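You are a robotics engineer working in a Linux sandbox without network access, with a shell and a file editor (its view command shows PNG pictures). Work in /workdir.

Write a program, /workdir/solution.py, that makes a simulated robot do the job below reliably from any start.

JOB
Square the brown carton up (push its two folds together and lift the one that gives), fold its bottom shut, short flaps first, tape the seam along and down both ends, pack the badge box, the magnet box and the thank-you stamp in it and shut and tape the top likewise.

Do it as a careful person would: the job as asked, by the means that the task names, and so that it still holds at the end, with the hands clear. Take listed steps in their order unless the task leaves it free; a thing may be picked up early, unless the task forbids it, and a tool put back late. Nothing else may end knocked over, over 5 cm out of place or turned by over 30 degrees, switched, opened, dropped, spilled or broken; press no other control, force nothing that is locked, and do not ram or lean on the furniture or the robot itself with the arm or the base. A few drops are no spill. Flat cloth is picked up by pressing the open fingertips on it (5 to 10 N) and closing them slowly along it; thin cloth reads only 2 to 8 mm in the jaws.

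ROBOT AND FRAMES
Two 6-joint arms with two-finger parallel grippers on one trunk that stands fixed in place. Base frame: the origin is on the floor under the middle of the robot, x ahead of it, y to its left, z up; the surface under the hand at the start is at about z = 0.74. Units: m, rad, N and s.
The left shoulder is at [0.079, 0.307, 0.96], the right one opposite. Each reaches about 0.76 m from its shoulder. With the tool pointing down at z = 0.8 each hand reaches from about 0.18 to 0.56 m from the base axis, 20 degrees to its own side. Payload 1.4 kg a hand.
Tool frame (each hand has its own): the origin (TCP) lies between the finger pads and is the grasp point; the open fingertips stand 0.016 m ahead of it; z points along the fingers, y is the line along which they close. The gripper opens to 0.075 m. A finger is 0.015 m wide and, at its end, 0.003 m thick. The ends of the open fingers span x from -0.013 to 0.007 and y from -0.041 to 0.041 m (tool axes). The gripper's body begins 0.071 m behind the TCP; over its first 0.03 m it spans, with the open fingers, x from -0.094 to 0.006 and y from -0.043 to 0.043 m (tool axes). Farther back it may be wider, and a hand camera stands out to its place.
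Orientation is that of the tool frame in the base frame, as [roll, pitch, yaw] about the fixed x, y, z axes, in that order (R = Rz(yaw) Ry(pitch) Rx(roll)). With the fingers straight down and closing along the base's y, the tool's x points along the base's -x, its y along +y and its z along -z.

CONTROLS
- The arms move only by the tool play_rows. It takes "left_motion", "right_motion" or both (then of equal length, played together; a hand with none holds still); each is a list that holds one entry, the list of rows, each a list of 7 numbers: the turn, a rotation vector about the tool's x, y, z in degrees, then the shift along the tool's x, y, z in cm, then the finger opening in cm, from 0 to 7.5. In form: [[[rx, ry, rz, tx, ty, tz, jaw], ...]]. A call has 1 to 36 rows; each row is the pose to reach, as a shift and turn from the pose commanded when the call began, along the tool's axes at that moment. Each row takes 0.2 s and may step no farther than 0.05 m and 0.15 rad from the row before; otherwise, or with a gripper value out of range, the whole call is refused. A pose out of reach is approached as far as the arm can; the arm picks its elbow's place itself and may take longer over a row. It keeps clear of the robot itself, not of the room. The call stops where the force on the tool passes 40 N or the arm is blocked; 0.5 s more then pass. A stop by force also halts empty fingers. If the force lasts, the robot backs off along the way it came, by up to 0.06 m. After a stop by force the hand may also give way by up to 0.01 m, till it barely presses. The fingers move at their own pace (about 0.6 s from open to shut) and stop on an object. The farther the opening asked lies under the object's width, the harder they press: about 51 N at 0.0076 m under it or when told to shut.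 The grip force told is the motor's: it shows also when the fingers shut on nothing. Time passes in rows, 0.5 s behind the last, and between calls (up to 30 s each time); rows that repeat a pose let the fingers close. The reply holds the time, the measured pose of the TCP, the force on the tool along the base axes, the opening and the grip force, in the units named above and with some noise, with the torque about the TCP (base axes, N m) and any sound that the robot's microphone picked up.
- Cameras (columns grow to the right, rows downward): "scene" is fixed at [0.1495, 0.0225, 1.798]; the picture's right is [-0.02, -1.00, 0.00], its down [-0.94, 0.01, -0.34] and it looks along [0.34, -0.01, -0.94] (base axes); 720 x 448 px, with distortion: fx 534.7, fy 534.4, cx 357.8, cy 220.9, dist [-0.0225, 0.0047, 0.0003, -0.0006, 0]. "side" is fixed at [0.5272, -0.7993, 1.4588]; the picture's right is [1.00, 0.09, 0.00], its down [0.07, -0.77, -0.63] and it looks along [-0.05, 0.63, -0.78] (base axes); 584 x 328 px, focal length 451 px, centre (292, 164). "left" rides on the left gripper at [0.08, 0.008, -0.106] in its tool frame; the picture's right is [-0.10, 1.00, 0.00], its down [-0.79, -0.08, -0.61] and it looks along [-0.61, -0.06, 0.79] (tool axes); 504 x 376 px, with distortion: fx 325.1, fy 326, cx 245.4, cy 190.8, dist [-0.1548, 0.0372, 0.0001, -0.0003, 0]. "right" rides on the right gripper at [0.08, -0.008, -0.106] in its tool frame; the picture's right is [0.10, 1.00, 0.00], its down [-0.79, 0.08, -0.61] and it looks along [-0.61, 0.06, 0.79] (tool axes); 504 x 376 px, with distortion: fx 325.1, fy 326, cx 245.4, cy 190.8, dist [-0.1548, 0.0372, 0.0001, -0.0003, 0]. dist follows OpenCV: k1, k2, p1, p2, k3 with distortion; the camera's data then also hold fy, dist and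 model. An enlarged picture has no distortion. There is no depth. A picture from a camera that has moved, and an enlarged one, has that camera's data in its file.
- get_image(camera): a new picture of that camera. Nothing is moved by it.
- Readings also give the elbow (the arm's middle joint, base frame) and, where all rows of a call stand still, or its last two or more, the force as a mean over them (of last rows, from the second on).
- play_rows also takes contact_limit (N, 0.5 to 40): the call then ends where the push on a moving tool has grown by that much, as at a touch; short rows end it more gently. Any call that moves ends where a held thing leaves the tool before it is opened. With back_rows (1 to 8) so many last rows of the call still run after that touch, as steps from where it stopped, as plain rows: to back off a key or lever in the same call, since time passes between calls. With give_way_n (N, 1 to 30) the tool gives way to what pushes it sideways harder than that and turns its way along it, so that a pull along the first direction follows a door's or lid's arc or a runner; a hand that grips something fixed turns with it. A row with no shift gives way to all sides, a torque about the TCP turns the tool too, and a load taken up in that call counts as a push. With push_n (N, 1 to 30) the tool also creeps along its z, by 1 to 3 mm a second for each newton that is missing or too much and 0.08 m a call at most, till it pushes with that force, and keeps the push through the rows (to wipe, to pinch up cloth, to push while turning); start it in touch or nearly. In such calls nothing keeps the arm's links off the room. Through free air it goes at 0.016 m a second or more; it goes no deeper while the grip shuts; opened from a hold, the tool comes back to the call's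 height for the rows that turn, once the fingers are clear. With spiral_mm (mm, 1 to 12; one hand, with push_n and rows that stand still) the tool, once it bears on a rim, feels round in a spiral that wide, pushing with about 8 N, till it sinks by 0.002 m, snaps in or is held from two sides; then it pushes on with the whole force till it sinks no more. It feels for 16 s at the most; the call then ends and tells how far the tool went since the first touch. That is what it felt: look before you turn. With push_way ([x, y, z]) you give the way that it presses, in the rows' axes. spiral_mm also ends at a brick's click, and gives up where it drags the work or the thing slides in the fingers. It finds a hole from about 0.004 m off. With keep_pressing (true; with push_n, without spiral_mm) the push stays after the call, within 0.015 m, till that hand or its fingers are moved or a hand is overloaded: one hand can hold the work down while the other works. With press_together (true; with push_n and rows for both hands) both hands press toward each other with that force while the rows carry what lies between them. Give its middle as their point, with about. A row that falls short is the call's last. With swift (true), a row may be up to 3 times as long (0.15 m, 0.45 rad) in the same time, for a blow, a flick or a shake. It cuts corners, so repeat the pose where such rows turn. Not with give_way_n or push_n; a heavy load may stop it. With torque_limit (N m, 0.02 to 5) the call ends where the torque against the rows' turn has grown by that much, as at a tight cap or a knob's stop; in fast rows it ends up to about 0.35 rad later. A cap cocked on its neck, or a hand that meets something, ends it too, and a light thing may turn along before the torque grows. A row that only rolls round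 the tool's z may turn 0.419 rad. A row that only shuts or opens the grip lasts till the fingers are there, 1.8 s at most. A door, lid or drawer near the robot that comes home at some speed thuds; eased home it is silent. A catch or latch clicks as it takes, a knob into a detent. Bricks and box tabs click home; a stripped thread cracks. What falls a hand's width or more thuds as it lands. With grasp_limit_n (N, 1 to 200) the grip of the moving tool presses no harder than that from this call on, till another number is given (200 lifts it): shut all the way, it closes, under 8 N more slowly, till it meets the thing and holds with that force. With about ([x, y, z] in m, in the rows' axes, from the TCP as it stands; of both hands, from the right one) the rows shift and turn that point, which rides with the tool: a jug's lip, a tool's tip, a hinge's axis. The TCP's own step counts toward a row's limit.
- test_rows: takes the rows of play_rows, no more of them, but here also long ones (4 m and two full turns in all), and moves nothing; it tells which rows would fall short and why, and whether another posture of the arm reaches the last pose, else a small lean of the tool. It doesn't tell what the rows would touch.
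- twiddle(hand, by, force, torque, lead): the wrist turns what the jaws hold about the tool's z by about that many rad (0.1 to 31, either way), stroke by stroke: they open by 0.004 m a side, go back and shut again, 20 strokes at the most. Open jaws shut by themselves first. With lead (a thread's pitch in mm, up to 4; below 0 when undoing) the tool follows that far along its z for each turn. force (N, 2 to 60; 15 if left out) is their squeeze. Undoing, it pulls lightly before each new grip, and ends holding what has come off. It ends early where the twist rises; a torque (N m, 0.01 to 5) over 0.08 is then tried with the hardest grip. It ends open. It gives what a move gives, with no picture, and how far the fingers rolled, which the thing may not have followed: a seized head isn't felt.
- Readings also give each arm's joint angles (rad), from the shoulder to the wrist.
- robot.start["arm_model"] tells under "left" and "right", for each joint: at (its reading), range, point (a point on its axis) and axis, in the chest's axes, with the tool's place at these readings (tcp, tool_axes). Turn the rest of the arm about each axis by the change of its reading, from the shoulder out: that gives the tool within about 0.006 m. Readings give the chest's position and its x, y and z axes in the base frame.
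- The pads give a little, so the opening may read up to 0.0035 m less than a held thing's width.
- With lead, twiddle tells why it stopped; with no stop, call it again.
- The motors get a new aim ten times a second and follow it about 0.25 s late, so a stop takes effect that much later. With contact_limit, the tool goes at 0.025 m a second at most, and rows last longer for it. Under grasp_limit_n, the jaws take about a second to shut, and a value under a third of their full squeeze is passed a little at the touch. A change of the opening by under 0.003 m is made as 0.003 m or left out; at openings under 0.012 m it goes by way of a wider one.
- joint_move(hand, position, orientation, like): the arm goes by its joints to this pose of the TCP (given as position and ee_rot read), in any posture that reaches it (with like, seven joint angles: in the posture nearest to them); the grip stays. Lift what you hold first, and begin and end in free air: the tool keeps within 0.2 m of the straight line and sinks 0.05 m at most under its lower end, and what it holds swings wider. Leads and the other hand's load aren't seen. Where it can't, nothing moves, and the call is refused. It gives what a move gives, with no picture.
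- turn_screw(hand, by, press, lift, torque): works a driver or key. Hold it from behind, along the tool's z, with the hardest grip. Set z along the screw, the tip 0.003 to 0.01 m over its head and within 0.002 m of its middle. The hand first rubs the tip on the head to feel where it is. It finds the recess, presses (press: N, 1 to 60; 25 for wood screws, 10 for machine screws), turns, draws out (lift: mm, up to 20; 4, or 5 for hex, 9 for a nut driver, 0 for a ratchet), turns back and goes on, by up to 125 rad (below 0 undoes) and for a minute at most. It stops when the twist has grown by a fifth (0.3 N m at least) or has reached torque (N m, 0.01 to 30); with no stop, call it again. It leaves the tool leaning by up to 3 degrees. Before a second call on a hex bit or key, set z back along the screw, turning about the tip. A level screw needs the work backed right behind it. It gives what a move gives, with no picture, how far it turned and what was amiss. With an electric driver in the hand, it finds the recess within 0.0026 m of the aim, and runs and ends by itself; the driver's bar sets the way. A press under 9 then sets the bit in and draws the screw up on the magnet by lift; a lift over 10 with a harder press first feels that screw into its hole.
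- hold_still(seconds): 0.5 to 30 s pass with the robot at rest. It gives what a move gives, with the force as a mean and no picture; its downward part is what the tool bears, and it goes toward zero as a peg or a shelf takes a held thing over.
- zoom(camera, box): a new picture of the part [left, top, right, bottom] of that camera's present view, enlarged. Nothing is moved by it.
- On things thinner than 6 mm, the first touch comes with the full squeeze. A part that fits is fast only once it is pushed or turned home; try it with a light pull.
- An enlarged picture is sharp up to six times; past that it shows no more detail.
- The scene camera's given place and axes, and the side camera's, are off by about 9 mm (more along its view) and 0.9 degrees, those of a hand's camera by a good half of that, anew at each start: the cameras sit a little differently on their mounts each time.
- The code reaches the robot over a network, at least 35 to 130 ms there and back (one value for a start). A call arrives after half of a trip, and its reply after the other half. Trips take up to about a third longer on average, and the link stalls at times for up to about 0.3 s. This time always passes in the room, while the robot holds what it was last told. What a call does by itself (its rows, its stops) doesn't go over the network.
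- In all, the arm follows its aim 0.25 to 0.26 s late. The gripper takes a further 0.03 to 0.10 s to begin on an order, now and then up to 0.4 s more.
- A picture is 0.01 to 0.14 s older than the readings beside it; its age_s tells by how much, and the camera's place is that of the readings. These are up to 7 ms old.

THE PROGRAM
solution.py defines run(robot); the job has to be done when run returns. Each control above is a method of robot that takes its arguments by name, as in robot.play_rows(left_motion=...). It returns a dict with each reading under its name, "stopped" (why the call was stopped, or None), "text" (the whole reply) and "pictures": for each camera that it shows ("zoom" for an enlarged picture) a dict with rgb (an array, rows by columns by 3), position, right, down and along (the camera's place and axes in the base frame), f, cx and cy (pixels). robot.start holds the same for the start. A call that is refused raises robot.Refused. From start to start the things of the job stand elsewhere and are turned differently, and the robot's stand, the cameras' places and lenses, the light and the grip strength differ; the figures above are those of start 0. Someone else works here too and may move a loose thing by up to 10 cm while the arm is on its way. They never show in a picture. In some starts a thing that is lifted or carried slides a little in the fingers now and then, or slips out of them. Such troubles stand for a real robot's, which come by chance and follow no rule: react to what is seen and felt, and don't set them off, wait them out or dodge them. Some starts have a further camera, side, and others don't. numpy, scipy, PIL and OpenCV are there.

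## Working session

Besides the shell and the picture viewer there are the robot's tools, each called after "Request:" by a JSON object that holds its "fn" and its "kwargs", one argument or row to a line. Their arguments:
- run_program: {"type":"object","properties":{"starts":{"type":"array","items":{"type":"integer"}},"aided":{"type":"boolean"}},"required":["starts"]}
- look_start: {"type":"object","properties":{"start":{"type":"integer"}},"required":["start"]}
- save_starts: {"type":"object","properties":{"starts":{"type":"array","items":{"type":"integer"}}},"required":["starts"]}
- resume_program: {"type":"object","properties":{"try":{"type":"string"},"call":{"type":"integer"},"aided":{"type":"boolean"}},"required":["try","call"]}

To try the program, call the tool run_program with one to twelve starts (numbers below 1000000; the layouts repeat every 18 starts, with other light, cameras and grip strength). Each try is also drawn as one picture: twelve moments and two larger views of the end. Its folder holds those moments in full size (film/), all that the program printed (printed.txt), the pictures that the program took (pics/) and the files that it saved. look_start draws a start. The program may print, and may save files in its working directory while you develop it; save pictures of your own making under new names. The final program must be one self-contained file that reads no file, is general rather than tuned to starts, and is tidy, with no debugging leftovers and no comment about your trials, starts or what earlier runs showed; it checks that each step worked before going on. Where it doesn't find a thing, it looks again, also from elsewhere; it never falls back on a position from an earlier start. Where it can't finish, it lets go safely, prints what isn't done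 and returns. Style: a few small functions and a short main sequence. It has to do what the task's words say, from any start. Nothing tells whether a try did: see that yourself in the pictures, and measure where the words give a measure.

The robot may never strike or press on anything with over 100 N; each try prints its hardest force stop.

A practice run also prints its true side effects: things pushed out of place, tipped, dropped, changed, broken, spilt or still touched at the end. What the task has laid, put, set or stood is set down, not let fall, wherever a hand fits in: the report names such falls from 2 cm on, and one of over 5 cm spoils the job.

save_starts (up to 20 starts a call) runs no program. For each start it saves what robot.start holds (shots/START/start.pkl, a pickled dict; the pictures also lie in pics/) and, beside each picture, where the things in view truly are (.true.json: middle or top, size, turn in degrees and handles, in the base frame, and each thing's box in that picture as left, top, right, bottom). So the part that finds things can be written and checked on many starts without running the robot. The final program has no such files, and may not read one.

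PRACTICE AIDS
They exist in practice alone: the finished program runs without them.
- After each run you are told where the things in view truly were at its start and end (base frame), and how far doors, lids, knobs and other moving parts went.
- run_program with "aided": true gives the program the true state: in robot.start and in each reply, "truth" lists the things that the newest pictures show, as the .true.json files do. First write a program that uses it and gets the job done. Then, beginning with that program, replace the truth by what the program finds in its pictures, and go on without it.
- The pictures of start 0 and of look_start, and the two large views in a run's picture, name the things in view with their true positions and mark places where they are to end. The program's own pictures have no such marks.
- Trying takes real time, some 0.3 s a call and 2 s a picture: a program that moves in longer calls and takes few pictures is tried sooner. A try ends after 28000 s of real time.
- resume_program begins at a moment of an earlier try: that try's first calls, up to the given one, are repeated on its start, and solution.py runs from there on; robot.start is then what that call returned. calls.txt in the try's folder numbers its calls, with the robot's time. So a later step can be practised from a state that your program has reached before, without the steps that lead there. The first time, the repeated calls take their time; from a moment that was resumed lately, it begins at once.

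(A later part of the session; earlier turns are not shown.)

```bash
cd /workdir && ls && wc -l src/* dev/* && cat src/1_base.py
```

```text
b.sh
dev
l.sh
m.py
mk.py
pics
r.py
runs
shots
solution.py
src
start0
v
   341 src/1_base.py
   214 src/2_see.py
   129 src/3_look.py
   100 src/4_items.py
   101 src/5_square.py
   103 src/6_stand.py
    68 src/7_fold.py
    27 src/9_main.py
   175 dev/aid.py
    45 dev/base.py
    18 dev/clear.py
    26 dev/e1.py
    10 dev/e10.py
    19 dev/e11.py
    14 dev/e12.py
    21 dev/e13.py
    19 dev/e14.py
     2 dev/e15.py
     2 dev/e16.py
     2 dev/e17.py
    11 dev/e18.py
    16 dev/e19.py
    28 dev/e2.py
     2 dev/e20.py
    12 dev/e21.py
    12 dev/e22.py
     5 dev/e23.py
     9 dev/e24.py
    11 dev/e25.py
    10 dev/e26.py
    15 dev/e27.py
    25 dev/e3.py
    27 dev/e4.py
    26 dev/e5.py
    19 dev/e6.py
    24 dev/e7.py
    17 dev/e8.py
    15 dev/e9.py
    23 dev/gun.py
   244 dev/lay.pkl
    55 dev/mock.py
    19 dev/mock_script.py
    31 dev/off.py
    42 dev/off2.py
    21 dev/rect.py
   122 dev/rig.py
    72 dev/see.py
     5 dev/t2.py
    11 dev/t3.py
    14 dev/t_cal.py
    32 dev/t_cal2.py
    29 dev/t_gun.py
    13 dev/t_kin.py
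    13 dev/t_stiff.py
    84 dev/wrap.py
  2550 total
"""Squares up a flat carton, folds and tapes its bottom, turns it over, packs it, and folds and tapes its top."""
from collections import namedtuple

import cv2
import numpy as np
from scipy.spatial.transform import Rotation

X, Y, Z = np.eye(3)
ZERO = np.zeros(3)
DEG = np.pi / 180
TABLE = 0.74


class Trouble(Exception):
    """A step did not go as planned."""


def check(condition, trouble):
    if not condition:
        raise Trouble(trouble)


# ---- geometry

def turn(vector):
    return cv2.Rodrigues(np.asarray(vector, float))[0]


def turn_of(R):
    return cv2.Rodrigues(R)[0].ravel()


def norm(vector):
    return float(np.linalg.norm(vector))


def unit(vector):
    return np.asarray(vector, float) / norm(vector)


def cross(a, b):
    return np.array([a[1] * b[2] - a[2] * b[1], a[2] * b[0] - a[0] * b[2], a[0] * b[1] - a[1] * b[0]])


def heading(yaw):
    return np.array([np.cos(yaw), np.sin(yaw), 0])


def wrap(angle, period=2 * np.pi):
    return (angle + period / 2) % period - period / 2


def frame(z, y):
    """The tool orientation that points along z and closes as nearly as it can along y."""
    z = unit(z)
    y = unit(y - z * (y @ z))
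    return np.column_stack([cross(y, z), y, z])


def lean(towards, degrees):
    """Straight down, tipped towards a level direction."""
    return unit(towards) * np.sin(degrees * DEG) - Z * np.cos(degrees * DEG)


def between(a, b, share):
    return a[0] + (b[0] - a[0]) * share, a[1] @ turn(turn_of(a[1].T @ b[1]) * share)


# ---- the arms

Aim = namedtuple('Aim', 'p R jaw wrench', defaults=(None, np.zeros(6)))
TIP = np.array([0, 0, 0.016])
HAND_OUTLINE = np.array([[0.1, 0, -0.106], [-0.094, 0.043, -0.071], [-0.094, -0.043, -0.071], [0.006, 0.043, -0.071],
                         [0.006, -0.043, -0.071], [-0.044, 0.04, -0.166], [-0.044, -0.04, -0.166]])
JOINT_LOW = np.array([-2.583, -1.536, 0.035, -1.536, 0.035, -2.059])
JOINT_HIGH = np.array([3.019, 2.059, 3.054, 1.536, 3.107, 2.059])
JOINT_STIFFNESS = np.array([80, 80, 80, 10, 10, 10])
JOINT_FRICTION = np.radians([0.3, 1.3, 1.0, 1.2, 0.95, 0.85])
JOINT_FLEX = np.radians([0.03, 0.05, 0.1, 0.35, 0.6, 1.3])
# How far an arm may differ from its readings: joint zeros, joint flex, shoulder place and turn, camera place and turn.
ARM_DOUBT = np.r_[np.radians([0.7, 1, 1, 3, 1.2, 2]), 0.5 * JOINT_FLEX, [0.008] * 3, [0.007] * 3, [0.004] * 3,
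                  [0.006] * 3]
WRIST = np.array([0.044, 0, 0.1663])
FLANGE = turn(-90 * DEG * X)
UPPER_ARM, FOREARM, ELBOW_BEND = 0.264, np.hypot(0.06, 0.245), np.arctan2(0.06, 0.245)


def touch(point, R, force=ZERO, jaw=None, tip=TIP):
    """The aim that brings the tool's point tip to point and pushes with force there."""
    lever = R @ tip
    return Aim(point - lever, R, jaw, np.r_[force, cross(lever, force)])


class Arm:
    """One arm: its kinematics, how it truly deviates from them, and what it was last told."""

    def __init__(self, name, side):
        self.name, self.side = name, side
        self.mirror = np.diag([1.0, -side, 1.0])
        self.shoulder = np.array([0.06, 0.3 * side, 0.96])
        self.home = Aim(np.array([0.28, 0.38 * side, 1.06]), frame(lean(X, 25), Y))
        self.error = np.zeros(len(ARM_DOUBT))
        self.weight, self.weight_at = 0.0, ZERO
        self.lead = np.zeros(6)
        self.read = self.sent = self.aim = self.gap = None

    def chain(self, q):
        """The ideal tool pose at these joint angles, with the joints' places and axes."""
        R = turn(q[0] * Z)
        places, axes = [ZERO, 0.02 * R[:, 0]], [Z] + [R[:, 1]] * 3
        for angle, link in zip(q[1:4], ([0, 0, UPPER_ARM], [-0.06, 0, 0.245], [0, 0, 0.074])):
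            R = R @ turn(angle * Y)
            places.append(places[-1] + R @ link)
        axes.append(R[:, 0])
        R = R @ turn(q[4] * X)
        axes.append(R[:, 1])
        R = self.mirror @ R @ turn(q[5] * Y) @ FLANGE @ self.mirror
        places = np.array(places + places[-1:]) @ self.mirror + self.shoulder
        return places[-1] + R @ WRIST, R, places, -self.side * np.array(axes) @ self.mirror

    def solve(self, p, R):
        """The ideal joint angles for a tool pose, and how far the arm is from being stretched out."""
        w = self.mirror @ (p - R @ WRIST - self.shoulder)
        q1 = np.arctan2(w[1], w[0])
        M = turn(-q1 * Z) @ self.mirror @ R @ self.mirror
        q5, pitch = np.arccos(np.clip(M[1, 2], -1, 1)), (np.arctan2(M[0, 2], M[2, 2]) + 1) % (2 * np.pi) - 1
        M = (turn(pitch * Y) @ turn(q5 * X)).T @ M @ FLANGE.T
        out, up = np.hypot(w[0], w[1]) - 0.02 - 0.074 * np.sin(pitch), w[2] - 0.074 * np.cos(pitch)
        bend = np.arccos(np.clip((out ** 2 + up ** 2 - UPPER_ARM ** 2 - FOREARM ** 2) / (2 * UPPER_ARM * FOREARM), -1, 1))
        q2 = np.arctan2(out, up) - np.arctan2(FOREARM * np.sin(bend), UPPER_ARM + FOREARM * np.cos(bend))
        q3 = bend + ELBOW_BEND
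        q = np.array([q1, q2, q3, pitch - q2 - q3, q5, np.arctan2(M[0, 2], M[0, 0])])
        return q, UPPER_ARM + FOREARM - np.hypot(out, up)

    def torques(self, q, wrench):
        """Joint torques from the arm's own weight, and those that carry its load and push with wrench."""
        p, R, places, axes = self.chain(q)
        centres = np.array([ZERO, (places[1] + places[2]) / 2, (places[2] + places[3]) / 2, (places[3] + places[4]) / 2,
                            places[4] + 0.02 * R[:, 2], p + R @ [-0.03, 0, -0.09]])
        weights = 9.81 * np.array([[0], [1.2], [1.0], [0.45], [0.4], [0.7]])
        levers = np.cumsum((weights * centres)[::-1], 0)[::-1] - np.cumsum(weights[::-1], 0)[::-1] * places
        force = wrench[:3] + self.weight * Z
        moment = wrench[3:] + cross(R @ self.weight_at, self.weight * Z)
        return (axes * np.cross(levers, -Z)).sum(1), (axes * (np.cross(p - places, force) + moment)).sum(1)

    def slack(self, q, wrench, error):
        """How far the links stand from the motors' angles."""
        own, work = self.torques(q, wrench)
        return error[:6] + (JOINT_FLEX + error[6:12]) * (own - work)

    def actual(self, q, wrench, error):
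        """The true tool pose at these motor angles."""
        p, R = self.chain(q + self.slack(q, wrench, error))[:2]
        tilt = turn(error[15:18])
        return self.shoulder + error[12:15] + tilt @ (p - self.shoulder), tilt @ R

    def motors(self, aim):
        """The motor angles that truly reach an aim, and the room left to the arm's limits."""
        tilt = turn(-self.error[15:18])
        q, reach = self.solve(self.shoulder + tilt @ (aim.p - self.shoulder - self.error[12:15]), tilt @ aim.R)
        q = q - self.slack(q, aim.wrench, self.error)
        return q, min((q - JOINT_LOW).min(), (JOINT_HIGH - q).min(), 20 * reach)

    def ease(self, aims, above=0.0):
        """How comfortably these aims can be reached, clear of the table and the robot's platform."""
        points = np.concatenate([aim.p + HAND_OUTLINE @ aim.R.T for aim in aims])
        clear = np.minimum(points[:, 2] - TABLE - above, np.maximum(points[:, 0] - 0.175, points[:, 2] - 0.87)).min()
        return min(8 * clear, *(self.motors(aim)[1] for aim in aims))

    def easiest(self, plans, enough=0.15, least=-np.inf, above=0.0):
        """The first of these lists of aims that is easy enough, or else the easiest; None if all are too hard."""
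        best = None
        for plan in plans:
            ease = self.ease(plan, above)
            if ease > least:
                best, least = plan, ease
            if ease >= enough:
                break
        return best

    def pose(self):
        return self.actual(self.read, self.aim.wrench, self.error)

    def point(self, tip=TIP):
        p, R = self.pose()
        return p + R @ tip

    def command(self, q, wrench):
        """The pose to ask for, so that the soft, sticky joints come to q and push with wrench."""
        q = q + self.lead + self.torques(q, wrench)[1] / JOINT_STIFFNESS
        return self.chain(np.clip(q, JOINT_LOW + 0.005, JOINT_HIGH - 0.005))[:2]

    def rows_to(self, aim, step, swing):
        joints = np.abs(self.motors(aim)[0] - self.motors(self.aim)[0]).max()
        angle = norm(turn_of(self.aim.R.T @ aim.R))
        return int(np.ceil(max(norm(aim.p - self.aim.p) / step, angle / swing, joints / 0.2)))

    def track(self, aim, count, by_joints):
        """The rows that lead to an aim, each a little ahead of the joints' friction."""
        start, aim = self.aim, aim._replace(jaw=self.aim.jaw if aim.jaw is None else aim.jaw)
        first = previous = self.motors(start)[0]
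        last, rows = self.motors(aim)[0], []
        for share in np.arange(1, count + 1) / count:
            wrench = start.wrench + (aim.wrench - start.wrench) * share
            q, room = self.motors(Aim(*between(start, aim, share), None, wrench))
            if by_joints or room < -0.05 or np.abs(q - previous).max() > 0.6:
                q = first + (last - first) * share
            self.lead = np.clip(self.lead + 6 * (q - previous), np.minimum(self.lead, -JOINT_FRICTION),
                                np.maximum(self.lead, JOINT_FRICTION))
            rows.append((*self.command(q, wrench), aim.jaw))
            previous = q
        self.aim = aim
        return rows

    def nudge(self):
        """Rows that take out what the joints' friction has left of the way to the aim."""
        q = self.motors(self.aim)[0]
        miss = q - self.read
        pull = self.lead + miss
        lead = np.where((pull * miss > 0) & (np.abs(pull) > 0.7 * JOINT_FRICTION), pull,
                        0.9 * JOINT_FRICTION * np.sign(miss))
        self.lead = np.where(np.abs(miss) > 0.12 * JOINT_FRICTION, lead, self.lead)
        return [(*self.command(q, self.aim.wrench), self.aim.jaw)] * 2

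    def forget_aim(self):
        """Takes the place where the arm stands as its aim."""
        self.sent, self.lead = self.chain(self.read)[:2], np.zeros(6)
        self.aim = Aim(*self.actual(self.read, np.zeros(6), self.error), self.aim.jaw if self.aim else self.gap)


class Rig:
    """The robot's two arms and its cameras, and what is known of the things on the table."""

    def __init__(self, robot):
        self.robot = robot
        self.left, self.right = self.arms = Arm('left', 1), Arm('right', -1)
        self.scene_error = np.zeros(6)
        self.table_colour, self.heard, self.places, self.upright = {}, [], {}, False
        self.scene = View(robot.start['pictures']['scene'])
        self.take_in(robot.start)
        for arm in self.arms:
            arm.forget_aim()

    def take_in(self, reply):
        for arm in self.arms:
            R = Rotation.from_euler('xyz', reply[arm.name + '_ee_rot']).as_matrix()
            joints = np.array(reply[arm.name + '_joint angles'])[[0, 1, 3, 4, 5, 6]]
            solved = arm.solve(np.array(reply[arm.name + '_position']), R)[0]
            arm.read = solved if np.abs(solved - joints).max() < 0.006 else joints
            arm.gap = reply[arm.name + '_finger_gap']
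        self.heard.append(str(reply.get('heard', '')))

    def send(self, plan, **options):
        """Plays rows of (position, orientation, jaw) for each arm in plan."""
        rows, last = {arm: [] for arm in plan}, {arm: arm.sent for arm in plan}
        for goals in zip(*plan.values()):
            count = 1 + int(max(max(norm(goal[0] - last[arm][0]) / 0.048, norm(turn_of(last[arm][1].T @ goal[1])) / 0.145)
                                for arm, goal in zip(plan, goals)))
            for arm, goal in zip(plan, goals):
                rows[arm] += [(*between(last[arm], goal, (i + 1) / count), goal[2]) for i in range(count)]
                last[arm] = goal
        total = len(next(iter(rows.values())))
        for part in np.array_split(np.arange(total), -(-total // 36)):
            motions = {}
            for arm in plan:
                p0, R0 = arm.sent
                motions[arm.name + '_motion'] = [[
                    np.r_[turn_of(R0.T @ R) / DEG, 100 * R0.T @ (p - p0), np.clip(100 * jaw, 0, 7.5)].tolist()
                    for p, R, jaw in rows[arm][part[0]:part[-1] + 1]]]
                arm.sent = rows[arm][part[-1]][:2]
            reply = self.robot.play_rows(**motions, **options)
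            self.take_in(reply)
            stop = reply['stopped'] or next((key for key in reply if 'out of reach' in key), None)
            if stop:
                for arm in plan:
                    arm.forget_aim()
                raise Trouble(stop)

    def move(self, legs, step=0.03, swing=0.1, rows=1, hold=1, by_joints=False):
        """Moves through legs, each a dict that gives some arms their next aim."""
        plan = {arm: [] for leg in legs for arm in leg}
        for leg in legs:
            count = max(rows, *(arm.rows_to(aim, step, swing) for arm, aim in leg.items()))
            for arm in plan:
                plan[arm] += arm.track(leg.get(arm, arm.aim), count, by_joints)
        self.send({arm: rows + rows[-1:] * hold for arm, rows in plan.items()})

    def go(self, arm, *aims, **pace):
        self.move([{arm: aim} for aim in aims], **pace)

    def travel(self, *legs, hold=0):
        self.move(legs, step=0.045, swing=0.14, hold=hold, by_joints=True)

    def swing(self, arm, aim):
        """Lets the robot find its own way through free air; this also renews what the arm was last told."""
        q = np.clip(arm.motors(aim)[0], JOINT_LOW + 0.005, JOINT_HIGH - 0.005)
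        p, R = arm.chain(q)[:2]
        self.take_in(self.robot.joint_move(hand=arm.name, position=p.tolist(), like=np.insert(q, 2, 0).tolist(),
                                           orientation=Rotation.from_matrix(R).as_euler('xyz').tolist()))
        arm.sent, arm.aim, arm.lead = (p, R), aim._replace(jaw=arm.aim.jaw), np.zeros(6)

    def shift(self, shifts, **pace):
        """Moves arms by so much from their aims, pushing no more."""
        self.move([{arm: Aim(arm.aim.p + by, arm.aim.R) for arm, by in shifts.items()}], **{'hold': 0, **pace})

    def grip(self, arms, jaw, rows=3, **options):
        for arm in arms:
            arm.aim = arm.aim._replace(jaw=jaw)
        self.send({arm: [(*arm.sent, jaw)] * rows for arm in arms}, **options)

    def settle(self, arms, tolerance=0.002):
        for _ in range(2):
            plan = {arm: arm.nudge() for arm in arms if norm(arm.pose()[0] - arm.aim.p) > tolerance}
            if plan:
                self.send(plan)

    def rest(self):
        """Brings the hands up and aside, out of the scene camera's way."""
        leg = {arm: arm.home for arm in self.arms if norm(arm.aim.p - arm.home.p) > 0.01}
        if leg:
            self.travel(leg)

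    def look(self, arm):
        """A picture from a hand's camera."""
        view = View(self.robot.get_image(camera=arm.name)['pictures'][arm.name], self.table_colour.get(arm.name))
        self.table_colour[arm.name] = view.table
        view.ride_on(arm)
        return view

    def overview(self, point=None, size=0.5):
        """A picture from the scene camera, enlarged around point if one is given."""
        if point is None:
            picture = self.robot.get_image(camera='scene')['pictures']['scene']
        else:
            middle, half = self.scene.project(point), self.scene.K[0, 0] * size / 2 / norm(point - self.scene.p)
            box = np.clip([middle - half, middle + half], 0, self.scene.warm.shape[::-1]).ravel()
            picture = self.robot.zoom(camera='scene', box=[int(edge) for edge in box])['pictures']['zoom']
        view = View(picture, self.scene.table)
        view.p, view.R = view.placed(self.scene_error)
        return view
```

```bash
cd /workdir && cat src/2_see.py src/3_look.py
```

```text
# ---- seeing

CORNERS = np.array([[i, j, k] for i in (-1, 1) for j in (-1, 1) for k in (-1, 1)]) / 2
EDGES = np.array([(a, a | b) for a in range(8) for b in (1, 2, 4) if not a & b])
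SCENE_DOUBT = np.r_[[0.01] * 3, [0.012] * 3]


def ramp(value, low, high):
    return np.clip((value - low) / (high - low), 0, 1).astype(np.float32)


class View:
    """A picture without distortion, its camera's pose, and its colours relative to the table's."""

    def __init__(self, picture, table=None):
        self.K = np.array([[picture['f'], 0, picture['cx']], [0, picture.get('fy', picture['f']), picture['cy']],
                           [0, 0, 1]])
        rgb = np.ascontiguousarray(picture['rgb'])
        if picture.get('dist') is not None:
            rgb = cv2.undistort(rgb, self.K, np.array(picture['dist'], float))
        u, _, v = np.linalg.svd(np.column_stack([picture['right'], picture['down'], picture['along']]))
        self.p, self.R = self.given = np.array(picture['position'], float), u @ v
        self.arm = None
        image = cv2.GaussianBlur(rgb.astype(np.float32), (0, 0), 0.8) + 4
        self.light = image.mean(2)
        warm = np.log(image[..., 0] / image[..., 2])
        green = np.log(image[..., 1] / np.sqrt(image[..., 0] * image[..., 2]))
        if table is None:
            plain = (self.light > 50) & (np.abs(green) < 0.1) & (warm > -0.6)
            plain &= warm < np.percentile(warm[plain], 3) + 0.09
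            table = np.median(warm[plain]), np.median(green[plain])
        self.table, self.warm, self.green = table, warm - table[0], green - table[1]

    def mask(self, colour):
        """How well each pixel fits a colour, from 0 to 1."""
        warm, green = self.warm, self.green
        if colour == 'table':
            return ramp(warm, 0.15, 0.09) * ramp(warm, -0.25, -0.15) * ramp(np.abs(green), 0.11, 0.08)
        if colour == 'brown':
            return ramp(warm, 0.42, 0.56) * ramp(np.abs(green), 0.25, 0.18)
        if colour == 'pink':
            return ramp(green, -0.1, -0.18)
        if colour == 'teal':
            return ramp(green, 0.09, 0.16) * ramp(warm, 0.15, 0)
        return np.maximum(self.mask('brown'), self.mask('teal'))

    def ride_on(self, arm):
        p, R = arm.chain(arm.read)[:2]
        self.arm, self.q, self.wrench = arm, arm.read, arm.aim.wrench
        self.mount = R.T @ (self.given[0] - p), R.T @ self.given[1]
        self.p, self.R = self.placed(arm.error)

    def placed(self, error):
        """The camera's true pose if the scene camera, or the arm it rides on, has this error."""
        if self.arm is None:
            return self.given[0] + error[:3], turn(error[3:]) @ self.given[1]
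        p, R = self.arm.actual(self.q, self.wrench, error)
        return p + R @ (self.mount[0] + error[18:21]), R @ turn(error[21:]) @ self.mount[1]

    def project(self, points, pose=None):
        p, R = pose or (self.p, self.R)
        ahead = (points - p) @ R
        return ahead[..., :2] / np.maximum(ahead[..., 2:], 0.01) * self.K[[0, 1], [0, 1]] + self.K[:2, 2]


def sample(image, pixels):
    pixels = pixels.astype(np.float32)
    return cv2.remap(image, pixels[..., 0], pixels[..., 1], cv2.INTER_LINEAR, borderValue=0)


def cuboid(centre, R, size):
    return centre + (CORNERS * size) @ R.T


def paint(shape, corners):
    """A mask of the boxes whose corners lie at these pixels."""
    mask = np.zeros(shape, np.uint8)
    for box in corners:
        cv2.fillConvexPoly(mask, cv2.convexHull(np.clip(box * 16, -2e6, 2e6).astype(np.int32)), 1, shift=4)
    return mask


def search(view, shape, colour, near, span, yaws, cell=0.003):
    """Slides the outline of shape(x, y, yaw) over a top view; returns the best score (2 at most) and its x, y, yaw."""
    boxes = shape(near[0], near[1], 0)
    level = (boxes[..., 2].max() + TABLE) / 2
    half = int((np.linalg.norm(boxes[..., :2] - near[:2], axis=2).max() + boxes[..., 2].max() - TABLE) / cell) + 6
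    steps = np.arange(-half - int(span / cell), half + int(span / cell) + 1) * cell
    grid = np.dstack([*np.meshgrid(near[0] + steps, near[1] + steps), np.full((len(steps),) * 2, level)])
    pixels = view.project(grid)
    table = sample(view.mask('table'), pixels)
    thing = cv2.morphologyEx(sample(view.mask(colour), pixels), cv2.MORPH_CLOSE, np.ones((13, 13))) * (1 - table)
    best = -np.inf, None
    for yaw in yaws:
        rays = shape(near[0], near[1], yaw) - view.p
        flat = view.p[:2] + rays[..., :2] * (level - view.p[2]) / rays[..., 2:]
        inside = paint((2 * half + 1,) * 2, (flat - near[:2]) / cell + half)
        ring = cv2.dilate(inside, np.ones((9, 9), np.uint8)) - inside
        template = (inside / inside.sum() - ring / ring.sum()).astype(np.float32)
        _, score, _, at = cv2.minMaxLoc(cv2.matchTemplate(thing - table, template, cv2.TM_CCORR))
        if score > best[0]:
            best = score, np.r_[near[:2] + steps[np.array(at) + half], yaw]
    return best


def outline(view, boxes, pose, gap):
    """Points on the boxes' outline in the picture: which they are, their pixels and their outward normals."""
    corners = view.project(boxes, pose)
    height, width = view.warm.shape
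    covered = paint((2 * height, 2 * width), 2 * corners + 0.5)
    counts = np.ceil(np.linalg.norm(boxes[:, EDGES[:, 0]] - boxes[:, EDGES[:, 1]], axis=2) / gap - 0.6).astype(int).ravel()
    edge = np.repeat(np.arange(counts.size), counts)
    share = (np.arange(edge.size) - np.repeat(np.cumsum(counts) - counts, counts) + 0.5) / counts[edge]
    box, (start, end) = edge // 12, EDGES[edge % 12].T
    pixels = view.project(on_edges(boxes, box, start, end, share), pose)
    normals = (corners[box, end] - corners[box, start])[:, ::-1] * [1, -1]
    normals /= np.linalg.norm(normals, axis=1)[:, None] + 1e-9
    normals *= np.sign(((pixels - corners[box].mean(1)) * normals).sum(1))[:, None]
    keep = np.einsum('nkc,nc->nk', corners[box] - pixels[:, None], normals).max(1) < 0.05
    keep &= (pixels > 3).all(1) & (pixels < [width - 4, height - 4]).all(1)
    for distance in (1, 4):
        beyond = np.round(2 * (pixels + distance * normals) + 0.5).astype(int)
        keep &= covered[np.clip(beyond[:, 1], 0, 2 * height - 1), np.clip(beyond[:, 0], 0, 2 * width - 1)] == 0
    return [part[keep] for part in (box, start, end, share)], pixels[keep], normals[keep]


def on_edges(boxes, box, start, end, share):
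    return boxes[box, start] + share[:, None] * (boxes[box, end] - boxes[box, start])


def find_edges(thing, table, pixels, normals, reach):
    """Where the thing gives way to bare table, along each normal; and whether it does."""
    steps = np.arange(-int(reach) - 5, int(reach) + 6.0)
    inner, outer = (sample(mask, pixels[:, None] + steps[:, None] * normals[:, None]) for mask in (thing, table))
    inner, outer = (np.lib.stride_tricks.sliding_window_view(line, 11, 1) for line in (inner, outer))
    score = np.minimum(inner[..., :4].mean(2), outer[..., 7:].mean(2))
    best, each = np.argmax(score - 0.15 * np.abs(steps[5:-5]) / reach, 1), np.arange(len(pixels))
    offsets = steps[5:-5][best] + (inner - outer)[each, best].sum(1) / 2
    return pixels + offsets[:, None] * normals, score[each, best] > 0.5


Fit = namedtuple('Fit', 'x doubt seen matched')


def fit(views, shape, colour, guess, doubt, reaches=(0.02, 0.012, 0.006, 0.004, 0.003), poses=None, gap=0.007):
    """Fits the boxes shape(*x) to the outline in the views; with poses(x), all of x but three moves the cameras."""
    guess, doubt, count = np.array(guess, float), np.array(doubt, float), 3 if poses else len(guess)
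    poses = poses or (lambda x: [(view.p, view.R) for view in views])
    masks, x = [(view.mask(colour), view.mask('table')) for view in views], guess
    for reach in reaches:
        boxes, edges, total = shape(*x[:count]), [], 0
        for view, mask, pose in zip(views, masks, poses(x)):
            scale = norm(boxes.mean((0, 1)) - pose[0]) / view.K[0, 0]
            which, pixels, normals = outline(view, boxes, pose, gap)
            found, good = find_edges(*mask, pixels, normals, max(3, reach / scale)) if len(pixels) else (pixels, [])
            edges.append(([part[good] for part in which], found[good], scale * normals[good]))
            total += len(pixels)

        def misses(x):
            boxes = shape(*x[:count])
            return np.concatenate([((view.project(on_edges(boxes, *which), pose) - found) * normals).sum(1)
                                   for view, pose, (which, found, normals) in zip(views, poses(x), edges)])

        miss, change = misses(x), np.zeros(len(x))
        slopes = np.column_stack([(misses(x + 1e-3 * step) - miss) / 1e-3 for step in np.diag(doubt)])
        for spread in np.geomspace(reach, reach / 4, 5):
            weights = 1 / (1 + ((miss + slopes @ change) / spread) ** 2) ** 2 / max(reach / 3, 0.002) ** 2
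            certainty = slopes.T @ (weights[:, None] * slopes) + np.eye(len(x))
            change = np.linalg.solve(certainty, -slopes.T @ (weights * miss) - (x - guess) / doubt)
        x = x + change * doubt
    good = int((np.abs(miss + slopes @ change) < 0.002).sum())
    return Fit(x, doubt * np.sqrt(np.diag(np.linalg.inv(certainty))), good / max(total, 1), good / max(len(miss), 1))


# ---- the shapes of the things

LENGTH, WIDTH, FLAP, CARD = 0.22, 0.15, 0.075, 0.0035
LONG_WALL, SHORT_WALL = 0.101, 0.094
STRAIGHT = (0, 0, 0, 0)
FLAT = 2 * DEG
Item = namedtuple('Item', 'name colour size')
MAGNET = Item('magnet box', 'teal', (0.085, 0.045, 0.035))
BADGE = Item('badge box', 'pink', (0.075, 0.05, 0.03))
STAMP = Item('thank-you stamp', 'brown', (0.06, 0.04, 0.025))
ITEMS = MAGNET, BADGE, STAMP


def carton(centre, R, corner=90 * DEG, lower=STRAIGHT, upper=STRAIGHT):
    """Walls and flaps as boxes. R's columns run along, across and up it; flaps go by walls +x, -x, +y, -y."""
    across, boxes = heading(corner), []
    walls = ((LENGTH / 2 * X, across, cross(across, Z), WIDTH, SHORT_WALL),
             (-LENGTH / 2 * X, across, cross(Z, across), WIDTH, SHORT_WALL),
             (WIDTH / 2 * across, X, Y, LENGTH, LONG_WALL), (-WIDTH / 2 * across, X, -Y, LENGTH, LONG_WALL))
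    for (middle, along, out, width, height), *folds in zip(walls, lower, upper):
        middle = middle + CARD / 2 * out
        boxes.append(cuboid(middle, np.column_stack([along, out, Z]), (width, CARD, height)))
        for end, fold in zip((-Z, Z), folds):
            flap = end * np.cos(fold) - out * np.sin(fold)
            boxes.append(cuboid(middle + end * height / 2 + 0.038 * flap,
                                np.column_stack([along, cross(flap, along), flap]), (width - 0.007, CARD, FLAP)))
    return centre + np.array(boxes) @ R.T


def lying_carton(x, y, yaw, corner=FLAT):
    """The carton on its long wall; yaw points from its bottom to its top."""
    up = heading(yaw)
    centre = np.array([x, y, TABLE + CARD + WIDTH / 2 * np.sin(corner)])
    return carton(centre, np.column_stack([cross(up, Z), Z, up]), corner)


def item_shape(item):
    return lambda x, y, yaw: cuboid([x, y, TABLE + item.size[2] / 2], turn(yaw * Z), item.size)[None]


# ---- finding things, and finding out how the arms and cameras are off

CAMERA = np.array([0.08, 0, -0.106])
GAZE = frame([-0.42, 0, 0.91], Y)
MIDDLE = np.array([0.4, -0.1, TABLE])


def gaze(target, eye, roll):
    """The aim that has the hand's camera at eye and target in its picture, above the fingers."""
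    towards = unit(target - eye)
    R = turn(roll * DEG * towards) @ frame(towards, cross(Z, towards + 0.3 * X)) @ GAZE.T
    return Aim(eye - R @ CAMERA, R)


def survey_aims(arm, target, count=9):
    """Safe poses that show target, as different from each other as the joints allow."""
    random, aims, joints = np.random.default_rng(0), [], []
    for _ in range(1500):
        eye = np.array([random.uniform(0.15, 0.45), arm.side * random.uniform(-0.15, 0.35), random.uniform(0.95, 1.15)])
        aim = gaze(target, eye, random.uniform(-150, 150))
        hand = aim.p + np.vstack([HAND_OUTLINE, TIP]) @ aim.R.T
        if hand[:, 0].max() < 0.5 and hand[:, 2].min() > 0.87 and (arm.side * hand[:, 1]).min() > -0.17 \
                and aim.p[0] > 0.22 and norm((aim.p - arm.shoulder)[:2]) > 0.2 and arm.ease([aim]) > 0.1:
            aims.append(aim)
            joints.append(arm.motors(aim)[0] * [1, 1, 1, 1, 2, 1])
    joints = np.array(joints)
    distances = np.array([norm(aim.p - target) for aim in aims])
    chosen = [int(np.argmin(distances))]
    while len(chosen) < count:
        apart = np.linalg.norm(joints[:, None] - joints[chosen], axis=2).min(1)
        chosen.append(int(np.argmax(apart / distances)))
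    return [aims[i] for i in sorted(chosen, key=lambda i: joints[i][5])]


def spot(view, shape, colour, near, span, yaws, least=1.15):
    """The x, y and yaw of a thing within span of near, or None if the view does not show it."""
    score, place = search(view, shape, colour, near, span, yaws)
    if score < least:
        return None
    found = fit([view], shape, colour, place, [0.01, 0.01, 0.15], (0.012, 0.008, 0.005, 0.003), gap=0.005)
    return found.x if found.seen > 0.3 else None


def views_around(rig, arm):
    """The scene camera's view, and then views from a hand's camera over its side of the table."""
    rig.rest()
    yield rig.overview()
    for x, y in ((0.4, 0.4), (0.35, 0.1), (0.6, 0.2), (0.45, 0.6), (0.22, 0.1), (0.55, -0.1)):
        target = np.array([x, arm.side * y, TABLE])
        eye = np.array([0.25, arm.side * (0.12 + 0.6 * y), 1.18])
        rig.travel({arm: arm.easiest([gaze(target, eye, roll)] for roll in (0, 30, -30))[0]}, hold=1)
        yield rig.look(arm)


def find(rig, arm, name, spotter):
    """Looks for a thing, from one place after the other."""
    for view in views_around(rig, arm):
        place = spotter(view)
        if place is not None:
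            return place
    raise Trouble(f'the {name} is nowhere to be seen')


def slot_darkness(view, x, y, yaw):
    """How dark the slots between the upper flaps are, if the flat carton lies this way round."""
    along, across = np.meshgrid(np.r_[-0.115:-0.06:0.005, 0.06:0.115:0.005], np.arange(-0.012, 0.012, 0.001))
    up = heading(yaw)
    points = [x, y, TABLE + 0.01] + along[..., None] * up + (0.035 + across[..., None]) * cross(Z, up)
    light = sample(view.light, view.project(points)) + 1
    return np.median(1 - light.min(0) / np.median(light, 0))


def spot_flat(view):
    place = spot(view, lying_carton, 'brown', MIDDLE, 0.35, np.arange(-90, 90, 5) * DEG, least=1.0)
    if place is None:
        return None
    yaw = max((place[2], wrap(place[2] + np.pi)), key=lambda yaw: slot_darkness(view, *place[:2], yaw))
    return np.r_[place[:2], yaw]


def find_flat(rig):
    """The flat carton's x, y and yaw, and an enlarged view of it."""
    place = find(rig, rig.right, 'carton', spot_flat)
    rig.rest()
    view = rig.overview(on_table(place), 0.55)
    return fit([view], lying_carton, 'brown', place, [0.02, 0.02, 0.1]).x, view


def on_table(place, height=0.0):
    return np.array([place[0], place[1], TABLE + height])


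def survey(rig, arm, target):
    views = []
    for aim in survey_aims(arm, target):
        try:
            rig.swing(arm, aim)
        except rig.robot.Refused:
            continue
        rig.go(arm, aim, hold=0)
        views.append(rig.look(arm))
    rig.swing(arm, arm.home)
    return views


def calibrate(rig):
    """Looks at the flat carton from many sides and works out how the arms and cameras differ from their readings."""
    for arm in rig.arms:
        rig.swing(arm, arm.home)
    place, view = find_flat(rig)
    views = [view] + survey(rig, rig.left, on_table(place)) + survey(rig, rig.right, on_table(place))
    later = fit([rig.overview(on_table(place), 0.55)], lying_carton, 'brown', place, [0.02, 0.02, 0.1])
    check(later.seen > 0.4 and norm((later.x - place) * [1, 1, 0.2]) < 0.002, 'the carton moved while it was measured')

    def errors(x):
        return dict(zip((None, rig.left, rig.right), np.split(x[3:], [6, 6 + len(ARM_DOUBT)])))

    found = fit(views, lying_carton, 'brown', np.r_[place, np.zeros(6 + 2 * len(ARM_DOUBT))],
                np.r_[0.03, 0.03, 0.1, SCENE_DOUBT, ARM_DOUBT, ARM_DOUBT],
                (0.05, 0.04, 0.03, 0.02, 0.012, 0.006, 0.004, 0.003),
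                lambda x: [view.placed(errors(x)[view.arm]) for view in views])
    note('cal', found, views=views, poses=[view.placed(errors(found.x)[view.arm]) for view in views])  #dev
    check(found.matched > 0.6 and found.seen > 0.3, 'the cameras do not agree on where the carton is')
    rig.scene_error, rig.left.error, rig.right.error = errors(found.x).values()
    rig.places['carton'] = found.x[:3]
    for arm in rig.arms:
        rig.swing(arm, arm.home)
```

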